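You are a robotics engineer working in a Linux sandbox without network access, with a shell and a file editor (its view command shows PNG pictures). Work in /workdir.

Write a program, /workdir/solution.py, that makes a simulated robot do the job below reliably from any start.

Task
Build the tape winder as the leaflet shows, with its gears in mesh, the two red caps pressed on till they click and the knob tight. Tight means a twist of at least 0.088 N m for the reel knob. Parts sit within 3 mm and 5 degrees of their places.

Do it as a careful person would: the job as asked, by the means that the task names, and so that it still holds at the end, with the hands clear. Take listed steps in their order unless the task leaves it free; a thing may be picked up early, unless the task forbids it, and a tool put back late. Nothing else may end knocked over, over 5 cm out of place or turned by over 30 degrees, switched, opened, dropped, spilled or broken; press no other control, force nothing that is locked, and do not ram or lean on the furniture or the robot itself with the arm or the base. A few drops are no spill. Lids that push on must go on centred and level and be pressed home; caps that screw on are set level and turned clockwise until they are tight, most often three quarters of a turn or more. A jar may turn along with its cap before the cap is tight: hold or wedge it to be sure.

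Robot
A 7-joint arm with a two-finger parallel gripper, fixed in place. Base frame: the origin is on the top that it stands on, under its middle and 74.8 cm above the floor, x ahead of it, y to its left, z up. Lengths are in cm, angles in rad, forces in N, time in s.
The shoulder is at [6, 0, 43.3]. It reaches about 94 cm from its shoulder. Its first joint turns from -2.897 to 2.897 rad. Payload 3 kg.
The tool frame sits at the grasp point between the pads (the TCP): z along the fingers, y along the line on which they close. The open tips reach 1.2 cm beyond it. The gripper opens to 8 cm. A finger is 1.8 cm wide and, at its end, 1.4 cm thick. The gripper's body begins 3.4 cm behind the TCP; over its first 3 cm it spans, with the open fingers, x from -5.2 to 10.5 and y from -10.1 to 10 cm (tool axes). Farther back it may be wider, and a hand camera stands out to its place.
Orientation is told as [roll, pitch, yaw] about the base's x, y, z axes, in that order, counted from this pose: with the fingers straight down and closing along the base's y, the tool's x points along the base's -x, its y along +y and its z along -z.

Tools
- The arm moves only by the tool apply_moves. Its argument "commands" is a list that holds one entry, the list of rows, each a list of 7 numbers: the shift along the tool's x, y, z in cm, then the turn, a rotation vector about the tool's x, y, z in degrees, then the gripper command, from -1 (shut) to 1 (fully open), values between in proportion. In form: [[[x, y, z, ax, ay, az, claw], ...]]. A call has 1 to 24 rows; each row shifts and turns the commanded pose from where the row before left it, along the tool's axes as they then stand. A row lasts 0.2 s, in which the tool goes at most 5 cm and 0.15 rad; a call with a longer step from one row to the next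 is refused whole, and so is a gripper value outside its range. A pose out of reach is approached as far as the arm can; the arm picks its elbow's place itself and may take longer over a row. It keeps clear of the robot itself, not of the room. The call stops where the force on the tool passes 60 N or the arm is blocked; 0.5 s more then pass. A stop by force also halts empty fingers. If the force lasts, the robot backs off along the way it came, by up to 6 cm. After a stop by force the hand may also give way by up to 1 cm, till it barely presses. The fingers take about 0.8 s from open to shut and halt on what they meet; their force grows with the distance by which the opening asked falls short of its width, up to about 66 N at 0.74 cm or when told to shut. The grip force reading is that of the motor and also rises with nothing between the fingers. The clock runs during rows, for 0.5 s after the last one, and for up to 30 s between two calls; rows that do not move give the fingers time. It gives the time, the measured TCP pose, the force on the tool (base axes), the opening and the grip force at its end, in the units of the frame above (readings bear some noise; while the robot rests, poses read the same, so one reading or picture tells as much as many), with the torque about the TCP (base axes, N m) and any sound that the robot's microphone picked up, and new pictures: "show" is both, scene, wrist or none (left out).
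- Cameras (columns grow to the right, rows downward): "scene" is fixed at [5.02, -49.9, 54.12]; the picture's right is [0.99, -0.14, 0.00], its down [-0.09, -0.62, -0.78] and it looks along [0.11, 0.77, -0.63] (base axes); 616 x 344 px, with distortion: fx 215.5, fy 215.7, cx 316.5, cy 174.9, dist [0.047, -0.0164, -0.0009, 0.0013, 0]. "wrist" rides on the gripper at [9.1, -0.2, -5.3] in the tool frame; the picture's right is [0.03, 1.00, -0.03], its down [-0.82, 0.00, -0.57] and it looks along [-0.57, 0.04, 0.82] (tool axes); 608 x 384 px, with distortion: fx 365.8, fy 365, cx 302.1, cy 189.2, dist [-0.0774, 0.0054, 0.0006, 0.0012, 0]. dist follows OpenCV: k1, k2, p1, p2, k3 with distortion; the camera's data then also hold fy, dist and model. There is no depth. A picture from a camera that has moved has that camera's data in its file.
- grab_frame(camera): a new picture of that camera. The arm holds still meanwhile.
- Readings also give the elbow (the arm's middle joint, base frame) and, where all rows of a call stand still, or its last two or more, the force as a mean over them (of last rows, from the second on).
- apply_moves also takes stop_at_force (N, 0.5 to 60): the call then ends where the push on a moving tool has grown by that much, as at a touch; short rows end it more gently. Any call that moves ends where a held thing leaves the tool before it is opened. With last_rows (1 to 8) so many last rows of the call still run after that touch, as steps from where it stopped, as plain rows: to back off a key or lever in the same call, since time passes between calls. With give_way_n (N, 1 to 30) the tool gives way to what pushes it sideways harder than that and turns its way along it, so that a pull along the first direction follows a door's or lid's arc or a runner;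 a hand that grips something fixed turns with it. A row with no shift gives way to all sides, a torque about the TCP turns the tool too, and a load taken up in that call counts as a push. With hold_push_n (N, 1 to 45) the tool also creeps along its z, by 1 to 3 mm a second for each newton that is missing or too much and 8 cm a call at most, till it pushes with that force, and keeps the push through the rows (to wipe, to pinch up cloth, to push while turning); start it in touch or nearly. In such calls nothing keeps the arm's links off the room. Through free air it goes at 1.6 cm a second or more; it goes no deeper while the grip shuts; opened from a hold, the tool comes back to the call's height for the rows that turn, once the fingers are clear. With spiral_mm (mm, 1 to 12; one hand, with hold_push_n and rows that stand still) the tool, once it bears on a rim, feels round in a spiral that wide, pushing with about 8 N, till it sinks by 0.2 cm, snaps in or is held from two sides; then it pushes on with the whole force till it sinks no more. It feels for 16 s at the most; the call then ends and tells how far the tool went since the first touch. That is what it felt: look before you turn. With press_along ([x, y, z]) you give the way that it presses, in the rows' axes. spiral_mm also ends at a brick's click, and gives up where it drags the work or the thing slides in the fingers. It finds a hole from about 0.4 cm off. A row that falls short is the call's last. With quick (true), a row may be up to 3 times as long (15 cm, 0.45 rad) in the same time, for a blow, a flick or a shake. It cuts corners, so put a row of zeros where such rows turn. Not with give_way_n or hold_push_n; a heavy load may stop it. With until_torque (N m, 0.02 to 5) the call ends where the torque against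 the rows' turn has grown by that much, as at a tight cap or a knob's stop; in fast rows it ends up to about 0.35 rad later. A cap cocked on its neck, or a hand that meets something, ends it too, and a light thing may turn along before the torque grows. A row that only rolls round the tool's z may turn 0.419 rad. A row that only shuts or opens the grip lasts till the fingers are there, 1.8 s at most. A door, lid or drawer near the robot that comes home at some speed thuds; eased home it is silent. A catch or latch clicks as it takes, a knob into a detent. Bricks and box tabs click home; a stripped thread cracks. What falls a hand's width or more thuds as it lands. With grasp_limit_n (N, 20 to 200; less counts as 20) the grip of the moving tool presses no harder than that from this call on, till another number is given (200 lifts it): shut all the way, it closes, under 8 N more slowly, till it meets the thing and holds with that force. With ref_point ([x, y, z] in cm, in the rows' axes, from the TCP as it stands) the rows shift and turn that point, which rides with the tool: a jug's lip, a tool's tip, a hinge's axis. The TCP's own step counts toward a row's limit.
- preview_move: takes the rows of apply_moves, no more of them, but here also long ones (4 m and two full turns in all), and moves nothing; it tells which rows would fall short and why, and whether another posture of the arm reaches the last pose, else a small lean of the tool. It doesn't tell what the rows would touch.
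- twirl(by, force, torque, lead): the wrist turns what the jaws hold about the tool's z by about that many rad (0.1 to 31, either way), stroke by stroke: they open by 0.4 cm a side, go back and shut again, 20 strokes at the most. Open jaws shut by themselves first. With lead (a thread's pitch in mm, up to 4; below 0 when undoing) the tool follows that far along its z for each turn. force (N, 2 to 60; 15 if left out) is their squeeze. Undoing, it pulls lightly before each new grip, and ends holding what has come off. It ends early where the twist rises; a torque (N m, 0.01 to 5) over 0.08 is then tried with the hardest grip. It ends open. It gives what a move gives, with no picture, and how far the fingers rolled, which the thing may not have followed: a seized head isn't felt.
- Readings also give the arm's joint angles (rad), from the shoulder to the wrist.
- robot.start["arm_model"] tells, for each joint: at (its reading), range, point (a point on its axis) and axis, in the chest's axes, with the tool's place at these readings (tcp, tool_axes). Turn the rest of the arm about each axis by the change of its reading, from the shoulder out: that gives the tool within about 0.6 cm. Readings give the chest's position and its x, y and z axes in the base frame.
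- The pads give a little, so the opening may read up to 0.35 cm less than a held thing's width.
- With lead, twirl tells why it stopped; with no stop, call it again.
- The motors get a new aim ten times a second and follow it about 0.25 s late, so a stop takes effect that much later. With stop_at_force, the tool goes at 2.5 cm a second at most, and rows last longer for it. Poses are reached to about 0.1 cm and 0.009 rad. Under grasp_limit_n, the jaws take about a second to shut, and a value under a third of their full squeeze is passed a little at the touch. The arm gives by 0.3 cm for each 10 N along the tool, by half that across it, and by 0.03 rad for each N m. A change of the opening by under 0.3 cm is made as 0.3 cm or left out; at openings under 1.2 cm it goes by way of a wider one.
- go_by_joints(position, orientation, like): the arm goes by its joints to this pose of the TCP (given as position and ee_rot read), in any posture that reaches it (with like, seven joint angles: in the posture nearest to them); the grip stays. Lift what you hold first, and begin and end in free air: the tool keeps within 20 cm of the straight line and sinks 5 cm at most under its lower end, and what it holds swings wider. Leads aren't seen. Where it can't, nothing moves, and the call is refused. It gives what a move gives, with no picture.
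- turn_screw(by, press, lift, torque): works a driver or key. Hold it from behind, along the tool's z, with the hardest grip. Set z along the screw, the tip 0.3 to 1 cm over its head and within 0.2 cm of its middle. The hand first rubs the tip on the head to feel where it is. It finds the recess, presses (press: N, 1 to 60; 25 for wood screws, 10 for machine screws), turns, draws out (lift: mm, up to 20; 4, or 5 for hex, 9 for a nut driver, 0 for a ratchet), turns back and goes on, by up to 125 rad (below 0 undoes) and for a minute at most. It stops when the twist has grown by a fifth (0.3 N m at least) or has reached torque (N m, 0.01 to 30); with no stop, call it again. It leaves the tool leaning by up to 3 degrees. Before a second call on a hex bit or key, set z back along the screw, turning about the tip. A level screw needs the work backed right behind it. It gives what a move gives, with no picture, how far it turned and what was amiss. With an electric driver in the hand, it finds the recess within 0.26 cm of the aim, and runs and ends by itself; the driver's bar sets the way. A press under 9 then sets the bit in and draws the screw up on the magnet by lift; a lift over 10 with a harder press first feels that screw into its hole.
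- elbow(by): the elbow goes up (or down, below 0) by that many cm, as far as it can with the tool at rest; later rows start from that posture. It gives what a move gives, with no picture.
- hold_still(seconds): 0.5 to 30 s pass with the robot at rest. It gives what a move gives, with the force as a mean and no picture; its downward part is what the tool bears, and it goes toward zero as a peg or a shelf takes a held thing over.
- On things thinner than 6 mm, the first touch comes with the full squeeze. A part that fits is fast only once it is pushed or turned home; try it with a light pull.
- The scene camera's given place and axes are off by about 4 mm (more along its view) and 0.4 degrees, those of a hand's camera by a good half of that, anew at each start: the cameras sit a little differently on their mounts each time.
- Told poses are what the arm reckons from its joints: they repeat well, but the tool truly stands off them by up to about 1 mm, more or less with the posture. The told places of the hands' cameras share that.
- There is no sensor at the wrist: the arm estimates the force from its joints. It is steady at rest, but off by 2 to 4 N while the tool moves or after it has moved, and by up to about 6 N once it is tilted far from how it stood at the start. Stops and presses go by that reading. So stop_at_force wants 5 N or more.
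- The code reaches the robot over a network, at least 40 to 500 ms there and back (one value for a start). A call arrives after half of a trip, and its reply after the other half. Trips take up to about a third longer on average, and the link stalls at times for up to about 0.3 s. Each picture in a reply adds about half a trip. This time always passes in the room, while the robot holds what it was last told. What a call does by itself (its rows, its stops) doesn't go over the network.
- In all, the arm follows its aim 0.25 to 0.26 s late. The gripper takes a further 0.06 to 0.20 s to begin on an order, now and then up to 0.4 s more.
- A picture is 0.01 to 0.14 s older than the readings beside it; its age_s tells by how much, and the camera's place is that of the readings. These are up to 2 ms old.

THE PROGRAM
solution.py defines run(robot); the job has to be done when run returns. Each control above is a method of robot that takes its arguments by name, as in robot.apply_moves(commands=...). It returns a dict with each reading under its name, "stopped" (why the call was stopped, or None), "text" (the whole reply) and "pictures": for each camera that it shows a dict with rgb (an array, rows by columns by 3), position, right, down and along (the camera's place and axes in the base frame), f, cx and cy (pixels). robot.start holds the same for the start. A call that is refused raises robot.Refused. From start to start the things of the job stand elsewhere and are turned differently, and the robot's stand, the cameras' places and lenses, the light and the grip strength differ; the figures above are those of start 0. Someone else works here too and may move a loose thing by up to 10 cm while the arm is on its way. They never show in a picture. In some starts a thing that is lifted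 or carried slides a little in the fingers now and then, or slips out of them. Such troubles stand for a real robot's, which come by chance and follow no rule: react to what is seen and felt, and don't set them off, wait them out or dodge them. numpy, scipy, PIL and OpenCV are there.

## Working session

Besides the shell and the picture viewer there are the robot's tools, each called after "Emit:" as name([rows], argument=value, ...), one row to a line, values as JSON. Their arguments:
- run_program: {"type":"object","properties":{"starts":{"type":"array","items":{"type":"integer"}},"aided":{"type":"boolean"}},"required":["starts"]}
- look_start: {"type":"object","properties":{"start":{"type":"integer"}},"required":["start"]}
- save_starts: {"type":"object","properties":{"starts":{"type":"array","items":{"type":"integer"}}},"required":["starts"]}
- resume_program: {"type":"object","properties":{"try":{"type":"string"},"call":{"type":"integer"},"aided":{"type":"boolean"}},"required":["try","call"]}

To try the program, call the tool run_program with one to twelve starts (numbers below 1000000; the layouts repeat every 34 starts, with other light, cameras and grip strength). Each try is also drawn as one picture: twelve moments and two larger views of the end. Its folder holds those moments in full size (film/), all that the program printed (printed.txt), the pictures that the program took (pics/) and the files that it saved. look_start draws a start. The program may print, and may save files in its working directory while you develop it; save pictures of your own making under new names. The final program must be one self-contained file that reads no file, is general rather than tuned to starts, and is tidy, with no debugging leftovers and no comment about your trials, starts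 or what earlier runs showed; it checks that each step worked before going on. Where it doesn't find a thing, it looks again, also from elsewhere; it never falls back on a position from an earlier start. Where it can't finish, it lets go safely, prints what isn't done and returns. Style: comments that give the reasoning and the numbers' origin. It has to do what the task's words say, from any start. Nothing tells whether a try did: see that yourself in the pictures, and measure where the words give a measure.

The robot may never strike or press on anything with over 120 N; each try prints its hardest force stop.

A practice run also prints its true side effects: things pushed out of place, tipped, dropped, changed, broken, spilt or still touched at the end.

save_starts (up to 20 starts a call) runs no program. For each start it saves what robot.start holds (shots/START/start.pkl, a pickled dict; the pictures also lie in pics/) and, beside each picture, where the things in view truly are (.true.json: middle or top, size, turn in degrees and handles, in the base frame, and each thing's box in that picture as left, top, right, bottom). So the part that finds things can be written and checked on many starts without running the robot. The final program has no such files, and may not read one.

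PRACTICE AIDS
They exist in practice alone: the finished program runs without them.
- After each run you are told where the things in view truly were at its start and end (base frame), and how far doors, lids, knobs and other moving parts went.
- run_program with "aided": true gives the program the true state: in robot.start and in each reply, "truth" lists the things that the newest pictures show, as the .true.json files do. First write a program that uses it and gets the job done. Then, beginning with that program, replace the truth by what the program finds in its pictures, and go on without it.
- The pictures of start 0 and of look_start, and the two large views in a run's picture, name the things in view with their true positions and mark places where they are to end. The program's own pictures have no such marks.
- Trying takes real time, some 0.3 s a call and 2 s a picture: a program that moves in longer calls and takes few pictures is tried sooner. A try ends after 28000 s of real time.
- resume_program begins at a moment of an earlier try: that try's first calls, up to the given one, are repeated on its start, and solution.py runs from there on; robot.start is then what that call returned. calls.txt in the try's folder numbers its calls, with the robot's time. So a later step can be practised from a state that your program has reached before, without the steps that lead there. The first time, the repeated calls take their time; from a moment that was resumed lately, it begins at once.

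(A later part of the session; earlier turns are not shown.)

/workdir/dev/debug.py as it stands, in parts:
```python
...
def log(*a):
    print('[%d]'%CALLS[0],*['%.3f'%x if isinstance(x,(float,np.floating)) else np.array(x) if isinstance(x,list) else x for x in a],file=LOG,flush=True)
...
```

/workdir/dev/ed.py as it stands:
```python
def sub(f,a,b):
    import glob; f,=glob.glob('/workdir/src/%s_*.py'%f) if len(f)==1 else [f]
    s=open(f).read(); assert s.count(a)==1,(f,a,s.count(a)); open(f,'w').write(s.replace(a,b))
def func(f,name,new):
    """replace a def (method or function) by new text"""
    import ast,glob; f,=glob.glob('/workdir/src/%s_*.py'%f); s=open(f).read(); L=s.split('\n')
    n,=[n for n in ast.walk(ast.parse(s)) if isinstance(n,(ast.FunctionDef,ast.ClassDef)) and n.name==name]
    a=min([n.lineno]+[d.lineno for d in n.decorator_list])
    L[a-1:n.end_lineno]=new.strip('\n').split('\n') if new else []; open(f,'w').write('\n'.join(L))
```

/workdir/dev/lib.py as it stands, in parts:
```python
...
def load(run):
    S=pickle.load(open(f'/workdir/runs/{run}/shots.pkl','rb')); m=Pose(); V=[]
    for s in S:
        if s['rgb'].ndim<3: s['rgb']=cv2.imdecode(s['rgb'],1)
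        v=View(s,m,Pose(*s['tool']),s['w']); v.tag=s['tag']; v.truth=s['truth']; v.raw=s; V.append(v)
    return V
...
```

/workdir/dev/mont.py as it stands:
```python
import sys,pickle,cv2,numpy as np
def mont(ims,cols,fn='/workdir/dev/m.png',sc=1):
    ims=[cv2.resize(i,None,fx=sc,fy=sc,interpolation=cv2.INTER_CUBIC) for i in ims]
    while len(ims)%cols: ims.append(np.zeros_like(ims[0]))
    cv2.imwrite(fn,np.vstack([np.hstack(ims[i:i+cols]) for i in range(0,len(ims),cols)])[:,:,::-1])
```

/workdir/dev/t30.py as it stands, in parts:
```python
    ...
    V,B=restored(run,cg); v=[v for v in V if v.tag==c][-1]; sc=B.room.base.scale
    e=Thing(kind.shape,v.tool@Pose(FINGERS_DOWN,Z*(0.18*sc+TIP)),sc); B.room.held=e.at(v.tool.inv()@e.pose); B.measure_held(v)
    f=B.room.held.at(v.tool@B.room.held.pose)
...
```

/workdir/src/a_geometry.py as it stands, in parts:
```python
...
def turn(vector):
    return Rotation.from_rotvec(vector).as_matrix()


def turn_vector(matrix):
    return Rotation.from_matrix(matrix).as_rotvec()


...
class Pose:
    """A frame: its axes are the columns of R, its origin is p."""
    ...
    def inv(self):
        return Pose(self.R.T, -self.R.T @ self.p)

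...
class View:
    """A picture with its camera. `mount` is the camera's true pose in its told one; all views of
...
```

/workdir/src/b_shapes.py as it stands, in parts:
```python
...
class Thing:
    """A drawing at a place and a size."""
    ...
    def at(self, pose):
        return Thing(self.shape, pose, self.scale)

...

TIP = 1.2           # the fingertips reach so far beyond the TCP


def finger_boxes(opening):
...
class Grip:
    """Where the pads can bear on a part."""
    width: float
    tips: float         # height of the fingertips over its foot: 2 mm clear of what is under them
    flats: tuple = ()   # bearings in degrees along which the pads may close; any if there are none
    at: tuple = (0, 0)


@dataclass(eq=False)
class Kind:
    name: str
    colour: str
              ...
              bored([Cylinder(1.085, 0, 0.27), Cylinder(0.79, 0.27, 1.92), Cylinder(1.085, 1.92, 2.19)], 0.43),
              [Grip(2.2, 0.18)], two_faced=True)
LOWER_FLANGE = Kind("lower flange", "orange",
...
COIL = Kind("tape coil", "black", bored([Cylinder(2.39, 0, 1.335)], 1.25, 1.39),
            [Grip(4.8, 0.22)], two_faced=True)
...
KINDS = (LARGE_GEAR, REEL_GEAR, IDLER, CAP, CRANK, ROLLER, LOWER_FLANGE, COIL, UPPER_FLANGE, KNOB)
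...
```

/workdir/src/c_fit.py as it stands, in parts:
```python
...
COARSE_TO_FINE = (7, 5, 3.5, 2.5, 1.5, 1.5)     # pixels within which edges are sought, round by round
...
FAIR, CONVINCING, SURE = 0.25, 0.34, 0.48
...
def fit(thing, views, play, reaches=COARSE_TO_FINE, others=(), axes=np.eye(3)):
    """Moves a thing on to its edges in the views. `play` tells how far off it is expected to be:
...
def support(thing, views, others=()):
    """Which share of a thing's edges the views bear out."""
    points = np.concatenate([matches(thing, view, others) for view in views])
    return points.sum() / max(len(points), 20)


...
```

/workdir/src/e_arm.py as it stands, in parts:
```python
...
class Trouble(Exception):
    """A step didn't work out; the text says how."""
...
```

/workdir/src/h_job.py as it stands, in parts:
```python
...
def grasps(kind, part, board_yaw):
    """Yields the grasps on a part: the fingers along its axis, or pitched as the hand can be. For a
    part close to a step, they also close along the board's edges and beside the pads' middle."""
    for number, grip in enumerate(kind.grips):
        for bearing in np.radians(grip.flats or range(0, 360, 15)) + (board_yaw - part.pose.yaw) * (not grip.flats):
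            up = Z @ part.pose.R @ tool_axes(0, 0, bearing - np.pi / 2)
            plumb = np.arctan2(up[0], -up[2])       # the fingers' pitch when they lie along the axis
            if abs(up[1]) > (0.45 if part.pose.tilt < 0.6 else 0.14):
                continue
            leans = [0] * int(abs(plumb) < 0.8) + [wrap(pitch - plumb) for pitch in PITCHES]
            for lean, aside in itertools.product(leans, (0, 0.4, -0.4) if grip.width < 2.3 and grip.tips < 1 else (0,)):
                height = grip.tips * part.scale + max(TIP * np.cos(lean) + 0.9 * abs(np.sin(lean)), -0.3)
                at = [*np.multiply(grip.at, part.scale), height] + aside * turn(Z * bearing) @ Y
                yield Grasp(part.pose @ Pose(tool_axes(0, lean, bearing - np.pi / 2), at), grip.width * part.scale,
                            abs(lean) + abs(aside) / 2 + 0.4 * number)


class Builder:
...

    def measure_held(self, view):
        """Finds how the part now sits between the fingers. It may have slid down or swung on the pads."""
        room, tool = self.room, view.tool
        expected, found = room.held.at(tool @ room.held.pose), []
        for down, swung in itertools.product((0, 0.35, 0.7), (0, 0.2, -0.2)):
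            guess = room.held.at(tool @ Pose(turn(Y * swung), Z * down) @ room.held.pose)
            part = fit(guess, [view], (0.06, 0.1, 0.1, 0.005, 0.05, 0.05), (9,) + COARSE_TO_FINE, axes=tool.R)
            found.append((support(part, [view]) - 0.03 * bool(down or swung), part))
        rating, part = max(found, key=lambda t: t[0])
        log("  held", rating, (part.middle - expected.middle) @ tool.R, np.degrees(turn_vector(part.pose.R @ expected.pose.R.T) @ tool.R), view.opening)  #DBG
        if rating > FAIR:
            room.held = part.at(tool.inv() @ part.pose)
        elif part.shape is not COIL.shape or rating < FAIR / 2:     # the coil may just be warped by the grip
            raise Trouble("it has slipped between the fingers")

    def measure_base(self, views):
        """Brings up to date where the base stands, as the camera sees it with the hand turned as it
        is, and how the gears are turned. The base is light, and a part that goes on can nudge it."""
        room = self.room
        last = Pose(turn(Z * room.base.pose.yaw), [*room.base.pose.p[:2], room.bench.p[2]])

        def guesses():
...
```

```bash
cd /workdir/dev && cat > t33.py <<'EOF'
import pickle,numpy as np
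np.set_printoptions(precision=2,suppress=True,linewidth=170)
D=pickle.load(open('/tmp/hres_026.pkl','rb'))+pickle.load(open('/tmp/hres_028.pkl','rb'))
def old(r): return max(((v[0]-0.03*bool(k[0] or k[1]),k,v) for k,v in r.items() if k[0]>=0 and k[1] in (0,.2,-.2)),key=lambda t:t[0])
def stiff(r): return max(((v[0]-0.03*(k[0]>0),k,v) for k,v in r.items() if k[1] is None),key=lambda t:t[0])
def free(r): return max(((v[0]-0.0*(k[0]>0),k,v) for k,v in r.items() if k[1] is not None),key=lambda t:t[0])
def f(o): return '%.2f %s sw%5.1f t%4.1f'%(o[0],o[2][1],o[2][2][1],min(o[2][3],180-o[2][3]))
for d in D:
    t=d['truth'] and d['truth'].get('tilt'); t=min(t,180-t) if t is not None else -1
    o,s,fr=old(d['res']),stiff(d['res']),free(d['res'])
    if t>1 or abs(o[2][2][1])>2.5 or abs(fr[2][2][1])>2.5 or fr[0]>s[0]+0.05 or o[0]<0.27 or abs(s[2][1]-o[2][1]).max()>0.12 or abs(s[2][1]).max()>0.22: print(d['run'][:3],d['run'][9:],d['c'],d['kind'][:7],'T',t,'| old',f(o),'| stiff',f(s),'| free',f(fr))
EOF
python3 t33.py
```

```text
026 21 340 red cap T 0 | old 0.35 [-0.24  0.01  0.06] sw-12.1 t12.2 | stiff 0.33 [ 0.06  0.   -0.09] sw -0.0 t 0.2 | free 0.38 [-0.24  0.01  0.06] sw-12.1 t12.2
026 21 456 tape co T 1 | old 0.24 [-0.26  0.02 -0.05] sw -1.2 t 1.0 | stiff 0.29 [-0.07  0.04 -0.18] sw  0.1 t 0.3 | free 0.30 [-0.13  0.04 -0.14] sw -0.2 t 0.2
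026 21 504 tape co T 1 | old 0.28 [-0.06 -0.09 -0.11] sw  0.1 t 0.2 | stiff 0.28 [-0.07 -0.09 -0.1 ] sw  0.1 t 0.2 | free 0.34 [-0.15 -0.06 -0.12] sw -2.2 t 2.4
026 21 563 reel kn T 0 | old 0.53 [-0.03 -0.02 -0.1 ] sw -0.8 t 0.7 | stiff 0.50 [ 0.02 -0.01 -0.13] sw -0.1 t 0.1 | free 0.53 [-0.16 -0.01 -0.02] sw -3.0 t 3.0
026 26 360 tape co T 2 | old 0.22 [-0.15  0.02 -0.25] sw -2.6 t 2.9 | stiff 0.21 [-0.1  -0.05 -0.17] sw  0.0 t 0.3 | free 0.30 [-0.23  0.05 -0.23] sw -3.8 t 4.1
026 26 411 tape co T 1 | old 0.26 [-0.08 -0.01 -0.2 ] sw  0.9 t 0.8 | stiff 0.26 [-0.1  -0.01 -0.21] sw  0.1 t 0.0 | free 0.26 [-0.08 -0.01 -0.2 ] sw  0.9 t 0.8
026 27 240 red cap T 0 | old 0.37 [-0.02  0.   -0.07] sw -0.9 t 0.9 | stiff 0.36 [ 0.04  0.01 -0.11] sw -0.0 t 0.0 | free 0.39 [-0.15  0.01  0.  ] sw -4.3 t 4.4
026 27 340 tape co T 9 | old 0.20 [-0.01 -0.05 -0.04] sw  2.7 t 2.7 | stiff 0.22 [ 0.03 -0.07 -0.17] sw  0.0 t 0.2 | free 0.24 [-0.24  0.02  0.13] sw -1.2 t 1.2
026 27 387 tape co T 2 | old 0.32 [-0.13  0.05 -0.14] sw  0.3 t 0.2 | stiff 0.32 [-0.15  0.05 -0.13] sw  0.1 t 0.2 | free 0.35 [-0.21  0.05 -0.1 ] sw -0.3 t 0.6
026 30 232 red cap T 0 | old 0.59 [0.   0.03 0.  ] sw -1.0 t 1.0 | stiff 0.52 [ 0.06  0.02 -0.03] sw -0.1 t 0.2 | free 0.59 [0.   0.03 0.  ] sw -1.0 t 1.0
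026 30 456 tape co T 0 | old 0.07 [ 0.24 -0.19  0.34] sw 11.3 t11.4 | stiff 0.07 [ 0.   -0.04 -0.13] sw -0.1 t 0.1 | free 0.10 [ 0.24 -0.19  0.34] sw 11.3 t11.4
026 30 558 reel kn T 0 | old 0.57 [ 0.    0.02 -0.06] sw -1.0 t 0.8 | stiff 0.55 [ 0.05  0.02 -0.09] sw -0.1 t 0.1 | free 0.58 [-0.15  0.04  0.03] sw -3.4 t 3.2
026 31 109 large g T 0 | old 0.62 [ 0.09 -0.02  0.47] sw  0.1 t 0.2 | stiff 0.62 [ 0.08 -0.02  0.47] sw  0.0 t 0.2 | free 0.65 [ 0.09 -0.02  0.47] sw  0.1 t 0.2
026 31 210 red cap T 0 | old 0.60 [-0.    0.04 -0.01] sw -1.5 t 1.6 | stiff 0.51 [ 0.    0.05 -0.  ] sw -0.0 t 0.2 | free 0.60 [-0.    0.04 -0.01] sw -1.5 t 1.6
026 31 307 red cap T 1 | old 0.49 [0.02 0.02 0.01] sw -1.5 t 1.5 | stiff 0.43 [0.02 0.02 0.03] sw -0.0 t 0.1 | free 0.49 [0.02 0.02 0.01] sw -1.5 t 1.5
026 31 399 tape co T 2 | old 0.54 [ 0.06  0.03 -0.02] sw -0.1 t 0.6 | stiff 0.54 [ 0.06  0.03 -0.02] sw -0.1 t 0.5 | free 0.54 [ 0.07  0.04 -0.03] sw -0.1 t 0.5
026 32 215 guide r T 0 | old 0.40 [ 0.13 -0.01  0.13] sw  0.2 t 0.3 | stiff 0.38 [ 0.03 -0.02  0.24] sw  0.1 t 0.2 | free 0.40 [ 0.12 -0.01  0.16] sw -0.1 t 0.2
026 32 247 crank T 0 | old 0.26 [ 0.05  0.01 -0.06] sw  0.3 t 0.4 | stiff 0.27 [ 0.12  0.02 -0.17] sw -0.0 t 0.2 | free 0.37 [ 0.25  0.05 -0.14] sw  3.4 t 3.5
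026 32 319 crank T 0 | old 0.30 [ 0.09  0.03 -0.13] sw  1.1 t 1.0 | stiff 0.31 [ 0.09  0.01 -0.19] sw -0.1 t 0.2 | free 0.37 [ 0.23  0.06 -0.2 ] sw  3.1 t 3.0
026 33 236 red cap T 0 | old 0.30 [-0.   -0.01 -0.07] sw -1.5 t 1.5 | stiff 0.26 [ 0.05 -0.   -0.11] sw -0.0 t 0.2 | free 0.33 [ 0.04 -0.   -0.11] sw -1.6 t 1.7
026 33 337 tape co T 1 | old 0.24 [-0.37  0.03 -0.13] sw -3.3 t 3.4 | stiff 0.22 [-0.12 -0.08 -0.21] sw  0.1 t 0.1 | free 0.32 [-0.28 -0.01 -0.2 ] sw -2.7 t 2.8
026 33 384 tape co T 2 | old 0.25 [-0.36 -0.06 -0.06] sw -2.3 t 2.3 | stiff 0.23 [-0.16 -0.01 -0.15] sw  0.7 t 0.7 | free 0.29 [-0.14 -0.07 -0.19] sw  0.5 t 0.6
026 33 431 tape co T 3 | old 0.35 [-0.08 -0.08 -0.12] sw  2.8 t 2.5 | stiff 0.29 [-0.28 -0.02  0.02] sw  0.6 t 0.5 | free 0.35 [-0.08 -0.08 -0.12] sw  2.8 t 2.5
026 43 73 reel ge T 0 | old 0.53 [-0.02  0.    0.41] sw -0.1 t 0.1 | stiff 0.53 [-0.03  0.    0.41] sw -0.0 t 0.1 | free 0.55 [-0.07  0.    0.47] sw  0.5 t 0.7
026 43 286 red cap T 0 | old 0.30 [-0.25  0.01  0.07] sw-12.1 t12.1 | stiff 0.28 [-0.01  0.02 -0.03] sw -0.0 t 0.1 | free 0.33 [-0.25  0.01  0.07] sw-12.1 t12.1
026 43 393 tape co T 2 | old 0.39 [-0.07  0.05 -0.19] sw  2.3 t 2.2 | stiff 0.32 [-0.16  0.06 -0.15] sw  0.4 t 0.3 | free 0.40 [-0.03  0.05 -0.21] sw  2.5 t 2.4
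026 45 202 guide r T 1 | old 0.57 [ 0.02  0.01 -0.  ] sw  1.0 t 0.9 | stiff 0.56 [ 0.07  0.02 -0.07] sw -0.0 t 0.2 | free 0.59 [ 0.13  0.02 -0.06] sw  2.6 t 2.5
026 45 249 crank T 1 | old 0.71 [-0.03  0.05  0.02] sw -2.4 t 2.5 | stiff 0.57 [-0.09  0.04  0.13] sw -0.0 t 0.1 | free 0.71 [-0.03  0.05  0.02] sw -2.4 t 2.5
026 45 405 tape co T 5 | old 0.22 [-0.07  0.   -0.15] sw  2.5 t 2.3 | stiff 0.25 [-0.09  0.07 -0.27] sw  0.1 t 0.1 | free 0.25 [ 0.11  0.03 -0.31] sw  3.8 t 3.6
026 52 382 red cap T 0 | old 0.36 [-0.25  0.    0.04] sw-11.9 t12.0 | stiff 0.28 [ 0.04 -0.   -0.11] sw -0.0 t 0.1 | free 0.39 [-0.25  0.    0.04] sw-11.9 t12.0
026 52 525 reel kn T 1 | old 0.48 [-0.29 -0.    0.04] sw -4.1 t 3.9 | stiff 0.45 [-0.03  0.   -0.11] sw -0.1 t 0.4 | free 0.51 [-0.23 -0.    0.01] sw -3.1 t 2.9
026 54 109 idler g T 0 | old 0.46 [-0.01  0.03  0.24] sw -0.5 t 0.6 | stiff 0.45 [0.   0.03 0.24] sw -0.2 t 0.3 | free 0.49 [-0.01  0.03  0.24] sw -0.5 t 0.6
026 54 143 red cap T 0 | old 0.49 [ 0.01  0.02 -0.1 ] sw -1.0 t 1.0 | stiff 0.48 [ 0.05  0.02 -0.12] sw -0.1 t 0.1 | free 0.54 [ 0.05  0.02 -0.13] sw -1.3 t 1.3
026 54 388 tape co T 0 | old 0.29 [-0.09  0.05 -0.29] sw -1.3 t 1.5 | stiff 0.28 [-0.05  0.01 -0.28] sw -0.0 t 0.2 | free 0.30 [-0.07  0.04 -0.33] sw -1.6 t 1.8
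026 59 212 crank T 1 | old 0.36 [ 0.02 -0.01 -0.07] sw  1.2 t 1.3 | stiff 0.34 [-0.02 -0.01 -0.07] sw  0.1 t 0.2 | free 0.40 [ 0.19 -0.02 -0.18] sw  2.9 t 3.0
026 59 264 red cap T 0 | old 0.35 [-0.01  0.05 -0.04] sw  1.1 t 1.2 | stiff 0.38 [ 0.03 -0.01 -0.12] sw -0.0 t 0.2 | free 0.46 [ 0.03 -0.   -0.14] sw -1.8 t 1.7
028 46 272 crank T 0 | old 0.39 [0.11 0.   0.03] sw  1.6 t 1.6 | stiff 0.34 [-0.02  0.    0.1 ] sw  0.1 t 0.1 | free 0.41 [ 0.25 -0.01 -0.06] sw  2.8 t 2.9
028 46 406 tape co T 4 | old 0.40 [-0.01 -0.04 -0.06] sw -2.9 t 3.2 | stiff 0.36 [ 0.01 -0.03  0.01] sw -0.2 t 0.6 | free 0.40 [-0.01 -0.04 -0.06] sw -2.9 t 3.2
028 49 101 reel ge T 1 | old 0.49 [-0.01  0.02  0.45] sw  0.8 t 0.8 | stiff 0.47 [-0.01  0.02  0.44] sw  0.3 t 0.4 | free 0.52 [-0.01  0.02  0.45] sw  0.8 t 0.8
028 49 287 red cap T 0 | old 0.41 [ 0.01 -0.03 -0.03] sw -1.8 t 1.9 | stiff 0.31 [ 0.06 -0.02 -0.06] sw -0.0 t 0.2 | free 0.41 [ 0.01 -0.03 -0.03] sw -1.8 t 1.9
028 49 360 tape co T 0 | old 0.36 [ 0.03 -0.03  0.18] sw  1.3 t 1.2 | stiff 0.35 [-0.04 -0.03  0.23] sw  0.2 t 0.2 | free 0.36 [-0.04 -0.03  0.22] sw  0.6 t 0.5
028 49 419 reel kn T 1 | old 0.55 [-0.01 -0.01  0.02] sw -1.3 t 1.6 | stiff 0.50 [ 0.03 -0.01  0.01] sw -0.2 t 0.5 | free 0.58 [-0.14 -0.01  0.09] sw -3.2 t 3.5
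028 53 108 idler g T 0 | old 0.43 [ 0.05 -0.    0.39] sw  0.0 t 0.2 | stiff 0.43 [ 0.05 -0.    0.39] sw  0.0 t 0.2 | free 0.46 [ 0.1  -0.    0.36] sw  0.3 t 0.2
028 53 232 crank T 0 | old 0.53 [-0.2   0.03  0.2 ] sw -1.8 t 2.0 | stiff 0.48 [-0.04  0.03  0.11] sw -0.1 t 0.2 | free 0.58 [-0.16  0.03  0.19] sw -1.4 t 1.6
028 53 365 tape co T 9 | old 0.38 [-0.29 -0.02 -0.11] sw-11.7 t11.8 | stiff 0.20 [-0.22  0.06  0.25] sw  0.2 t 0.1 | free 0.42 [-0.27 -0.02 -0.15] sw-12.0 t12.2
028 55 165 red cap T 0 | old 0.50 [-0.    0.06 -0.04] sw -1.8 t 1.8 | stiff 0.40 [ 0.06  0.05 -0.07] sw -0.1 t 0.1 | free 0.51 [ 0.04  0.07 -0.07] sw -1.7 t 1.7
028 55 234 crank T 0 | old 0.31 [ 0.07  0.05 -0.06] sw  1.9 t 2.0 | stiff 0.34 [ 0.09 -0.02 -0.21] sw -0.0 t 0.2 | free 0.40 [ 0.17  0.05 -0.11] sw  2.9 t 3.0
028 55 265 red cap T 0 | old 0.51 [ 0.01  0.01 -0.05] sw -1.6 t 1.7 | stiff 0.43 [ 0.06  0.01 -0.08] sw -0.1 t 0.3 | free 0.52 [ 0.04  0.01 -0.08] sw -1.6 t 1.7
028 55 380 tape co T 9 | old 0.21 [-0.06 -0.11 -0.01] sw  5.8 t 5.8 | stiff 0.20 [-0.01 -0.13 -0.31] sw  0.0 t 0.0 | free 0.22 [ 0.3   0.06 -0.19] sw  9.1 t 9.1
028 56 106 idler g T 0 | old 0.34 [0.01 0.01 0.37] sw -0.0 t 0.2 | stiff 0.34 [0.01 0.01 0.37] sw -0.0 t 0.2 | free 0.37 [0.01 0.01 0.37] sw -0.0 t 0.2
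028 56 144 red cap T 2 | old 0.43 [-0.01  0.02 -0.01] sw -1.1 t 1.1 | stiff 0.39 [ 0.05  0.02 -0.04] sw -0.0 t 0.1 | free 0.45 [-0.19  0.03  0.1 ] sw -4.4 t 4.4
028 56 212 crank T 0 | old 0.28 [-0.    0.02 -0.05] sw -1.0 t 0.9 | stiff 0.34 [-0.03  0.01  0.04] sw  0.0 t 0.1 | free 0.34 [-0.01  0.17 -0.23] sw -3.9 t 3.9
028 56 284 red cap T 0 | old 0.39 [-0.01  0.01 -0.06] sw -1.4 t 1.5 | stiff 0.35 [ 0.04  0.01 -0.1 ] sw -0.0 t 0.2 | free 0.41 [-0.14 -0.    0.01] sw -3.5 t 3.7
028 56 358 tape co T 9 | old 0.16 [-0.08  0.1  -0.24] sw  2.3 t 2.2 | stiff 0.20 [-0.    0.06 -0.39] sw -0.0 t 0.1 | free 0.21 [-0.01  0.06 -0.39] sw -0.2 t 0.3
028 57 145 red cap T 0 | old 0.40 [ 0.01  0.   -0.  ] sw -1.7 t 1.8 | stiff 0.34 [ 0.06 -0.   -0.04] sw -0.0 t 0.2 | free 0.40 [ 0.05  0.   -0.04] sw -1.7 t 1.9
028 57 490 crank T 3 | old 0.44 [-0.03  0.    0.04] sw  1.5 t 1.7 | stiff 0.40 [-0.11 -0.    0.08] sw  0.2 t 0.4 | free 0.45 [-0.11  0.    0.09] sw  0.7 t 0.9
028 57 521 red cap T 0 | old 0.34 [-0.25  0.03  0.11] sw-11.5 t11.7 | stiff 0.28 [0.   0.05 0.  ] sw -0.0 t 0.2 | free 0.37 [-0.25  0.03  0.11] sw-11.5 t11.7
028 57 630 tape co T 0 | old 0.26 [-0.1   0.14 -0.2 ] sw -0.1 t 0.4 | stiff 0.27 [-0.11  0.14 -0.2 ] sw  0.1 t 0.2 | free 0.28 [-0.12  0.08 -0.25] sw -1.1 t 1.3
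028 63 110 idler g T 0 | old 0.39 [ 0.03 -0.    0.46] sw  0.3 t 0.4 | stiff 0.39 [ 0.03 -0.    0.46] sw  0.1 t 0.2 | free 0.42 [ 0.03 -0.    0.46] sw  0.3 t 0.4
028 63 146 red cap T 0 | old 0.39 [-0.    0.01 -0.09] sw -1.7 t 1.7 | stiff 0.35 [ 0.05  0.01 -0.12] sw -0.0 t 0.2 | free 0.40 [-0.1   0.   -0.05] sw -5.5 t 5.6
028 63 233 crank T 0 | old 0.53 [-0.24  0.01  0.05] sw -1.5 t 1.5 | stiff 0.49 [-0.07  0.   -0.05] sw -0.1 t 0.2 | free 0.58 [-0.17  0.    0.01] sw -1.0 t 1.0
028 63 265 red cap T 0 | old 0.40 [-0.01 -0.01 -0.06] sw -1.0 t 0.9 | stiff 0.38 [ 0.04 -0.01 -0.1 ] sw -0.0 t 0.1 | free 0.42 [-0.15 -0.01  0.01] sw -4.7 t 4.6
028 66 183 red cap T 0 | old 0.67 [-0.02  0.02 -0.07] sw -1.2 t 1.4 | stiff 0.56 [-0.02  0.02 -0.05] sw -0.1 t 0.3 | free 0.67 [-0.02  0.02 -0.07] sw -1.2 t 1.4
028 66 222 guide r T 0 | old 0.24 [ 0.01 -0.   -0.  ] sw  3.3 t 3.3 | stiff 0.28 [-0.01 -0.   -0.29] sw  0.0 t 0.0 | free 0.38 [ 0.15 -0.   -0.28] sw  5.8 t 5.8
028 66 263 guide r T 0 | old 0.32 [-0.08  0.06 -0.16] sw -4.5 t 4.5 | stiff 0.45 [-0.06  0.06 -0.37] sw  0.0 t 0.2 | free 0.38 [ 0.25  0.01 -0.41] sw  9.4 t 9.4
028 66 340 guide r T 0 | old 0.34 [-0.26  0.03 -0.  ] sw -3.9 t 3.9 | stiff 0.54 [-0.06  0.07 -0.37] sw  0.0 t 0.0 | free 0.54 [-0.19  0.05 -0.34] sw -4.1 t 4.1
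028 66 515 crank T 0 | old 0.43 [ 0.02  0.   -0.03] sw  1.5 t 1.3 | stiff 0.37 [ 0.06  0.05 -0.18] sw -0.0 t 0.3 | free 0.49 [ 0.22 -0.01 -0.16] sw  3.1 t 3.0
028 66 546 red cap T 0 | old 0.53 [ 0.    0.03 -0.01] sw -1.1 t 0.7 | stiff 0.47 [ 0.05  0.04 -0.04] sw -0.1 t 0.4 | free 0.53 [ 0.04  0.02 -0.05] sw -1.4 t 1.0
028 77 230 crank T 0 | old 0.23 [-0.   -0.02 -0.07] sw  0.2 t 0.4 | stiff 0.28 [-0.02 -0.02 -0.05] sw  0.1 t 0.3 | free 0.31 [ 0.19 -0.04 -0.16] sw  2.8 t 3.0
028 77 335 red cap T 1 | old 0.34 [-0.25  0.02  0.08] sw-12.5 t12.3 | stiff 0.25 [ 0.04  0.02 -0.08] sw -0.0 t 0.2 | free 0.37 [-0.25  0.02  0.08] sw-12.5 t12.3
028 77 442 tape co T 5 | old 0.34 [-0.05  0.    0.05] sw  4.3 t 4.3 | stiff 0.23 [-0.09  0.04 -0.04] sw  0.3 t 0.3 | free 0.37 [-0.   -0.01  0.02] sw  4.7 t 4.7
028 86 277 red cap T 0 | old 0.49 [-0.01 -0.01 -0.02] sw -1.0 t 0.9 | stiff 0.44 [ 0.   -0.01 -0.02] sw -0.0 t 0.2 | free 0.49 [-0.01 -0.01 -0.02] sw -1.0 t 0.9
028 88 145 red cap T 0 | old 0.47 [ 0.   -0.01 -0.04] sw -1.4 t 1.3 | stiff 0.40 [ 0.05 -0.01 -0.07] sw -0.0 t 0.1 | free 0.48 [ 0.04 -0.01 -0.07] sw -1.5 t 1.4
028 88 183 guide r T 1 | old 0.52 [-0.06 -0.   -0.08] sw -1.9 t 1.8 | stiff 0.50 [-0.05 -0.   -0.03] sw -0.1 t 0.1 | free 0.54 [-0.08 -0.   -0.1 ] sw -3.0 t 2.9
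028 88 265 red cap T 1 | old 0.45 [-0.01  0.02 -0.07] sw -1.0 t 0.9 | stiff 0.41 [ 0.04  0.03 -0.1 ] sw -0.0 t 0.1 | free 0.46 [ 0.03  0.03 -0.1 ] sw -1.0 t 0.9
028 88 442 reel kn T 0 | old 0.53 [-0.03  0.02 -0.02] sw -1.5 t 1.6 | stiff 0.48 [ 0.06  0.   -0.07] sw -0.1 t 0.3 | free 0.55 [-0.12  0.03  0.03] sw -2.7 t 2.8
```

```bash
cd /workdir/dev && cat > t34.py <<'EOF'
import pickle,numpy as np
np.set_printoptions(precision=2,suppress=True,linewidth=170)
D=pickle.load(open('/tmp/hres_026.pkl','rb'))+pickle.load(open('/tmp/hres_028.pkl','rb'))
import collections
K=collections.defaultdict(list)
for d in D:
    if not d['truth']: continue
    o=(np.array(d['truth']['centre'])-d['e'])@d['R']; K[d['kind']].append(o)
    if abs(o).max()>0.2 or d['run']=='028_start66' or d['kind']=='guide roller' and d['truth']['size'][0]>2.25: print(d['run'],d['c'],d['kind'],o,d['truth']['size'])
for k,v in K.items(): print(k,len(v),np.median(v,0),np.median(abs(v-np.median(v,0)),0)*1.5)
EOF
python3 t34.py; W=150 ./lg 028_start66 200 245
```

```text
026_start26 232 crank [ 0.17 -0.   -0.22] [5.0, 2.7, 3.6]
026_start26 360 tape coil [ 0.03  0.04 -0.2 ] [4.8, 4.8, 1.3]
026_start26 411 tape coil [-0.04  0.01 -0.2 ] [4.8, 4.8, 1.3]
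026_start30 456 tape coil [  6.96 -13.85   8.6 ] [4.5, 4.5, 1.3]
026_start31 109 large gear [ 0.09 -0.04  0.35] [5.1, 5.1, 3.2]
026_start31 276 crank [ 0.01  0.08 -0.23] [4.7, 2.5, 3.3]
026_start31 307 red cap [ 0.09 -0.06 -0.2 ] [1.4, 1.4, 1.1]
026_start31 455 reel knob [-0.03  0.05 -0.25] [2.6, 2.6, 1.3]
026_start32 215 guide roller [0.32 0.1  0.12] [2.4, 2.4, 2.4]
026_start43 73 reel gear [-0.06 -0.14  0.4 ] [3.4, 3.4, 3.9]
026_start45 202 guide roller [-0.08  0.03  0.05] [2.3, 2.3, 2.3]
026_start45 405 tape coil [-0.07 -0.01 -0.22] [5.0, 5.0, 1.4]
026_start52 226 guide roller [-0.02 -0.13  0.02] [2.3, 2.3, 2.3]
026_start54 109 idler gear [0.   0.01 0.25] [3.7, 3.7, 1.1]
026_start54 143 red cap [ 0.01  0.04 -0.23] [1.6, 1.6, 1.3]
026_start54 179 guide roller [ 0.07  0.04 -0.06] [2.3, 2.3, 2.3]
028_start49 101 reel gear [ 0.01 -0.01  0.5 ] [3.6, 3.6, 4.2]
028_start49 208 guide roller [-0.01  0.   -0.01] [2.3, 2.3, 2.3]
028_start53 108 idler gear [0.08 0.05 0.36] [3.4, 3.4, 1.0]
028_start56 106 idler gear [-0.01 -0.05  0.41] [3.3, 3.3, 0.9]
028_start56 358 tape coil [-0.14  0.08 -0.25] [4.5, 4.5, 1.3]
028_start57 630 tape coil [ 0.01  0.17 -0.23] [4.9, 4.9, 1.4]
028_start63 110 idler gear [-0.03 -0.01  0.56] [3.6, 3.6, 1.0]
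028_start63 182 guide roller [0.01 0.02 0.14] [2.3, 2.3, 2.3]
028_start66 64 large gear [-0.03 -0.11  0.03] [5.9, 5.9, 3.6]
028_start66 116 reel gear [-0.03 -0.09 -0.  ] [3.8, 3.8, 4.3]
028_start66 149 idler gear [-0.03  0.03  0.09] [3.8, 3.8, 1.1]
028_start66 183 red cap [-0.    0.02 -0.02] [1.6, 1.6, 1.3]
028_start66 222 guide roller [-0.73 -0.09  0.01] [2.4, 2.4, 2.4]
028_start66 263 guide roller [-0.58 -0.1  -0.  ] [2.4, 2.4, 2.4]
028_start66 340 guide roller [-0.57 -0.13  0.01] [2.4, 2.4, 2.4]
028_start66 481 guide roller [-0.05 -0.14  0.11] [2.4, 2.4, 2.4]
028_start66 515 crank [-0.06 -0.07 -0.03] [5.4, 2.9, 3.9]
028_start66 546 red cap [-0.05 -0.05 -0.03] [1.6, 1.6, 1.3]
028_start66 591 lower flange [-0.02 -0.12 -0.  ] [6.0, 6.0, 1.8]
028_start66 632 tape coil [-0.08 -0.04  0.11] [5.2, 5.2, 1.4]
028_start66 684 upper flange [-0.02 -0.1   0.08] [6.0, 6.0, 1.4]
028_start66 716 reel knob [ 0.06 -0.1  -0.01] [3.0, 3.0, 1.5]
028_start86 313 guide roller [ 0.09 -0.03 -0.04] [2.3, 2.3, 2.3]
028_start88 183 guide roller [-0.05  0.03 -0.03] [2.3, 2.3, 2.3]
large gear 24 [ 0.   -0.    0.03] [0.06 0.06 0.05]
reel gear 24 [0.01 0.   0.01] [0.09 0.07 0.08]
idler gear 24 [-0.    0.01  0.05] [0.05 0.03 0.1 ]
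red cap 47 [ 0.01 -0.01 -0.06] [0.05 0.05 0.06]
guide roller 27 [ 0.01 -0.01  0.01] [0.08 0.06 0.06]
crank 26 [ 0.05  0.   -0.11] [0.07 0.08 0.05]
lower flange 23 [0.01 0.   0.05] [0.04 0.07 0.06]
tape coil 30 [-0.01  0.01 -0.06] [0.08 0.07 0.14]
upper flange 23 [ 0.   -0.    0.03] [0.05 0.05 0.06]
reel knob 23 [ 0.02  0.02 -0.08] [0.05 0.06 0.04]
[202]   base 0.505 1 [-0.   -0.02 -0.03] [-0.05  0.18 -0.03]
[202]   gear -0.147 0.712
[202]   gear -0.082 0.603
[202]   check 0.795 [0.01 0.03 0.08] 0.582
[202] guide roller
[209]   close 0.689 [ 21.97 -61.76   1.86] [ 0.04  0.   -0.05] 0.097 detour 0.000
[215]   grip [-0.08 -0.04 -0.06] -0.160 38.000
[216]   mount gaps 0.858 1.700 0.050
[222]   held 0.242 [-0.06 -0.    0.  ] [ 0.06  3.4  -0.34] 2.200
[222] TROUBLE it has slipped between the fingers 2.200
[227]   put down [ 22.19 -57.34   1.9 ] 0.132
[227] guide roller
[241]   base 0.528 1 [ 0.05 -0.   -0.02] [-0.07  0.03  0.  ]
[241]   gear 0.121 0.533
[241]   gear -0.031 0.492
```

```bash
cd /workdir/dev && cat > t35.py <<'EOF'
from lib import *
D=pickle.load(open(f'/tmp/held_{sys.argv[1]}.pkl','rb')); H=pickle.load(open(f'/tmp/hres_{sys.argv[1]}.pkl','rb'))
for d,h in zip(D,H):
    s=d['raw']; view=View(s,Pose(*d['mount']),Pose(*s['tool']),s['w']); tool=view.tool; kind=KINDS[d['kind']]
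    held=Thing(kind.shape,Pose(*d['held']),d['sc']); e=held.at(tool@held.pose); res=[]
    o=max(((v[0]-0.03*bool(k[0])-0.1*bool(k[1]),k,v) for k,v in h['res'].items() if k[0]>=0 and k[1] in (0,.2,-.2)),key=lambda t:t[0])
    for x in (-.7,-.5,-.25,.25,.5,.7):
        g=held.at(tool@Pose(p=X*x)@held.pose)
        p=fit(g,[view],(0.06,0.1,0.1,0.005,0.02,0.05),(9,)+COARSE_TO_FINE,axes=tool.R)
        res.append((support(p,[view]),(p.middle-e.middle)@tool.R))
    b=max(res,key=lambda t:t[0]); T=(np.array(d['truth']['centre'])-e.middle)@tool.R if d['truth'] else None
    if b[0]>o[0]+0.02 or abs(o[2][2][1])>5: print(d['run'],d['c'],kind.name,'T',T,'old %.2f'%o[0],o[2][1],'%.1f'%o[2][2][1],'x %.2f'%b[0],b[1])
EOF
(OMP_NUM_THREADS=1 python3 t35.py 026 >/tmp/o1 & OMP_NUM_THREADS=1 python3 t35.py 028 > /tmp/o2; wait); cat /tmp/o1 /tmp/o2
```

```text
026_start21 456 tape coil T [ 0.06  0.04 -0.12] old 0.23 [-0.07 -0.11 -0.15] 0.4 x 0.26 [-0.39 -0.03  0.06]
026_start21 504 tape coil T [ 0.05  0.04 -0.1 ] old 0.28 [-0.06 -0.09 -0.11] 0.1 x 0.31 [-0.16 -0.07 -0.09]
026_start26 360 tape coil T [ 0.03  0.04 -0.2 ] old 0.22 [-0.15  0.02 -0.25] -2.6 x 0.25 [-0.28  0.03 -0.08]
026_start27 340 tape coil T [ 0.06 -0.02 -0.09] old 0.20 [-0.01 -0.05 -0.04] 2.7 x 0.23 [-0.23  0.01  0.03]
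026_start27 387 tape coil T [ 0.01  0.05 -0.05] old 0.32 [-0.13  0.05 -0.14] 0.3 x 0.34 [-0.25  0.04 -0.07]
026_start31 109 large gear T [ 0.09 -0.04  0.35] old 0.62 [ 0.09 -0.02  0.47] 0.1 x 0.64 [ 0.11 -0.02  0.45]
026_start32 215 guide roller T [0.32 0.1  0.12] old 0.40 [ 0.13 -0.01  0.13] 0.2 x 0.47 [ 0.26 -0.    0.03]
026_start32 247 crank T [ 0.1   0.13 -0.11] old 0.26 [ 0.05  0.01 -0.06] 0.3 x 0.33 [ 0.16  0.02 -0.22]
026_start32 319 crank T [ 0.11  0.13 -0.08] old 0.30 [ 0.09  0.03 -0.13] 1.1 x 0.35 [ 0.11  0.03 -0.22]
026_start33 236 red cap T [ 0.02 -0.05 -0.13] old 0.30 [-0.   -0.01 -0.07] -1.5 x 0.34 [-0.21 -0.02  0.12]
026_start33 337 tape coil T [-0.03  0.05 -0.2 ] old 0.21 [-0.11 -0.07 -0.22] 0.0 x 0.30 [-0.26  0.03 -0.18]
026_start33 384 tape coil T [-0.08 -0.06 -0.05] old 0.22 [-0.1  -0.13 -0.17] 1.9 x 0.27 [-0.43 -0.07  0.05]
026_start45 405 tape coil T [-0.07 -0.01 -0.22] old 0.22 [-0.07  0.   -0.15] 2.5 x 0.27 [-0.47  0.08  0.09]
026_start52 382 red cap T [ 0.01 -0.05 -0.11] old 0.29 [-0.25  0.    0.04] -11.9 x 0.30 [ 0.21  0.03 -0.19]
026_start54 143 red cap T [ 0.01  0.04 -0.23] old 0.49 [ 0.01  0.02 -0.1 ] -1.0 x 0.51 [ 0.19  0.02 -0.21]
026_start59 264 red cap T [-0.03 -0.02 -0.05] old 0.35 [-0.01  0.05 -0.04] 1.1 x 0.47 [-0.22 -0.02  0.08]
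028_start53 232 crank T [-0.02  0.09  0.04] old 0.53 [-0.06  0.03  0.12] -0.7 x 0.57 [-0.13  0.01  0.16]
028_start53 365 tape coil T [ 0.07 -0.1  -0.12] old 0.35 [-0.19 -0.04 -0.14] -9.4 x 0.30 [-0.2  -0.02  0.03]
028_start55 234 crank T [-0.05 -0.06  0.01] old 0.31 [ 0.07  0.05 -0.06] 1.9 x 0.34 [-0.15  0.04  0.06]
028_start55 380 tape coil T [-0.01 -0.04 -0.01] old 0.21 [-0.06 -0.11 -0.01] 5.8 x 0.17 [-0.28 -0.09  0.02]
028_start56 212 crank T [-0.01  0.06 -0.08] old 0.28 [-0.    0.02 -0.05] -1.0 x 0.33 [-0.12 -0.01  0.12]
028_start56 358 tape coil T [-0.14  0.08 -0.25] old 0.16 [-0.08  0.1  -0.24] 2.3 x 0.20 [-0.5   0.02 -0.1 ]
028_start63 233 crank T [-0.02  0.04 -0.03] old 0.52 [-0.1   0.   -0.04] -0.5 x 0.59 [-0.17  0.01  0.01]
028_start66 222 guide roller T [-0.73 -0.09  0.01] old 0.24 [ 0.01 -0.   -0.  ] 3.3 x 0.68 [-0.7   0.02 -0.06]
028_start66 263 guide roller T [-0.58 -0.1  -0.  ] old 0.32 [-0.08  0.06 -0.16] -4.5 x 0.64 [-0.49  0.03 -0.03]
028_start66 340 guide roller T [-0.57 -0.13  0.01] old 0.32 [-0.09  0.05 -0.14] -4.6 x 0.71 [-0.5   0.03 -0.02]
028_start77 230 crank T [ 0.05 -0.05 -0.11] old 0.23 [-0.   -0.02 -0.07] 0.2 x 0.27 [-0.07 -0.05 -0.  ]
028_start88 235 crank T [ 0.09 -0.   -0.11] old 0.30 [-0.04 -0.04  0.07] 0.2 x 0.34 [ 0.09 -0.05 -0.07]
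```

```bash
cd /workdir/dev && cat > e6.py <<'EOF'
from ed import *
func('h','measure_held','''
    def measure_held(self, view):
        """Finds how the part now sits between the fingers. It may well have slid down. Seldom has it
        swung or rolled on the pads, so that has to show far more clearly."""
        room, tool = self.room, view.tool
        slips = [(0.13 if swung else 0.03 * bool(down), Pose(turn(Y * swung), Z * down))
                 for down in (0, 0.35, 0.7) for swung in (0, 0.2, -0.2)]
        slips += [(0.13, Pose(p=X * rolled)) for rolled in (0.4, -0.4, 0.7, -0.7)]
        found = []
        for doubt, slip in slips:
            part = fit(room.held.at(tool @ slip @ room.held.pose), [view], (0.06, 0.1, 0.1, 0.005, 0.05, 0.05),
                       (9,) + COARSE_TO_FINE, axes=tool.R)
            found.append((support(part, [view]) - doubt, part))
        rating, part = max(found, key=lambda t: t[0])
        expected = room.held.at(tool @ room.held.pose); log("  held", rating, (part.middle - expected.middle) @ tool.R, np.degrees(turn_vector(part.pose.R @ expected.pose.R.T) @ tool.R), view.opening)  #DBG
        # A black part shows faintly between the dark fingers, and the grip warps the coil.
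        if rating > FAIR:
            room.held = part.at(tool.inv() @ part.pose)
        elif rating < FAIR * (0.5 if part.shape is COIL.shape else 0.8):
            raise Trouble("it has slipped between the fingers")
''')
sub('b','''    at: tuple = (0, 0)


@dataclass(eq=False)
class Kind''','''    at: tuple = (0, 0)
    reach: float = 0    # height up to which the pads have to reach


@dataclass(eq=False)
class Kind''')
sub('b','[Grip(2.2, 0.18)], two_faced=True)','[Grip(2.2, 0.18, reach=2.0)], two_faced=True)     # held by its lower rim alone, it rolls')
sub('b','''TIP = 1.2           # the fingertips reach so far beyond the TCP
''','''TIP = 1.2           # the fingertips reach so far beyond the TCP
PAD = 1.85          # the pads' length from the fingertips, as the hand camera shows it
''')
sub('h','''    for number, grip in enumerate(kind.grips):
''','''    for number, grip in enumerate(kind.grips):
        tips = max(grip.tips * part.scale, grip.reach * part.scale - PAD)
''')
sub('h','height = grip.tips * part.scale + max(','height = tips + max(')
EOF
python3 e6.py; W=130 ./lg 028_start57 150 460 | grep -v " gear \| base "
```

```text
[154]   press [0.13 0.   0.39] [-1.7 -0.7  3.8] []
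[155]   press [0.09 0.02 0.38] [-1.7 -0.5  7.2] []
[156]   press [0.1  0.03 0.36] [-2.2 -0.3 11.9] []
[157]   press [0.12 0.05 0.35] [-2.9 -2.5 17. ] []
[158]   press [0.14 0.04 0.34] [-4.8 -3.5 22.4] []
[159]   press [0.14 0.03 0.31] [-6.8 -4.3 27.6] []
[160]   press [0.14 0.02 0.3 ] [-5.8 -3.2 29.3] []
[161]    ! apply_moves snap None False [52.6  18.94  5.85]
[161]   press [0.13 0.01 0.23] [-9.4 -5.2 35.7] ['snap']
[167]   check 0.566 [0.02 0.01 0.06] 0.786
[167] guide roller
[173]   close 0.702 [38.94  9.39  1.78] [ 0.   -0.01 -0.06] 0.184 detour 0.000
[179]   grip [-0.06 -0.04 -0.03] -0.150 35.300
[180]   mount gaps 0.827 1.804 0.050
[182]    ! go_by_joints None the held thing left the tool; the commanded pose is now the measured one False [62.46 18.93 12.14]
[182] TROUBLE it slipped out of the fingers 0.620
[187]   put down [66.35  9.12  1.81] 0.206
[187] guide roller
[206]   close 0.459 [69.54 20.24  1.77] [0.01 0.01 0.03] 89.765 detour 1.954
[212]   close 0.519 [69.46 20.18  1.79] [-0.08 -0.05  0.02] 89.810 detour 1.767
[218]   grip [-0.   -0.04  0.07] -0.110 35.500
[226]   put down [66.75  7.11  2.21] 61.060
[233]   close 0.527 [66.08  7.47  1.79] [-0.67  0.35 -0.44] 89.739 detour 0.666
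[240]   close 0.550 [66.03  7.55  1.83] [-0.04  0.08  0.04] 89.700 detour 1.416
[249]   close 0.464 [66.06  7.52  1.76] [ 0.03 -0.03 -0.07] 89.725 detour 1.560
[257]   grip [-0.02  0.06  0.  ] -0.070 35.300
[265]   put down [66.72  7.1   2.21] 61.131
[274]   close 0.499 [66.    7.4   1.75] [-0.72  0.3  -0.48] 89.942 detour 0.665
[280]   grip [-0.06  0.03 -0.03] -0.110 36.300
[288]   put down [64.4   8.8   2.29] 49.712
[295]   close 0.510 [63.83  9.61  1.71] [-0.57  0.8  -0.57] 89.407 detour 0.467
[301]   grip [ 0.04  0.01 -0.  ] -0.110 34.800
[309]   put down [62.72  6.48  2.21] 49.586
[318]   close 0.467 [62.37  7.3   1.72] [-0.35  0.82 -0.57] 89.600 detour 0.464
[323]   close 0.561 [62.35  7.32  1.77] [-0.02  0.02  0.05] 89.815 detour 1.764
[329]   grip [0.04 0.04 0.05] -0.110 35.900
[337]   put down [62.76  6.47  2.31] 49.284
[337] TROUBLE it can't be stood up 2.960
[339] guide roller
[358]   close 0.419 [62.29  7.37  1.75] [ 0.03  0.1  -0.09] 89.325 detour 1.259
[365]   close 0.531 [62.27  7.26  1.78] [-0.02 -0.11  0.03] 89.742 detour 1.759
[372]   grip [ 0.04 -0.06 -0.04] -0.110 35.700
[375]    ! go_by_joints None the held thing left the tool; the commanded pose is now the measured one False [62.71  8.25 12.73]
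[375] TROUBLE it slipped out of the fingers 0.120
[377] guide roller
[397]   close 0.484 [63.63  7.62  1.79] [ 0.02 -0.04  0.01] 89.958 detour 1.366
[404]   close 0.551 [63.63  7.62  1.82] [-0.   -0.    0.03] 89.711 detour 1.770
[410]   grip [0.01 0.08 0.01] -0.110 33.400
[418]   put down [62.78  6.45  2.31] 61.333
[427]   close 0.471 [62.44  7.06  1.85] [-0.34  0.6  -0.39] 89.348 detour 0.669
[433]   grip [-0.02  0.02  0.02] -0.110 36.300
[441]   put down [60.48  8.14  2.28] 37.935
[448]   close 0.693 [61.33  7.52  1.84] [ 0.84 -0.63 -0.  ] 0.299 detour 0.000
[454]   grip [-0.01  0.    0.01] -0.040 36.400
[455]   mount gaps 0.865 1.706 0.050
```

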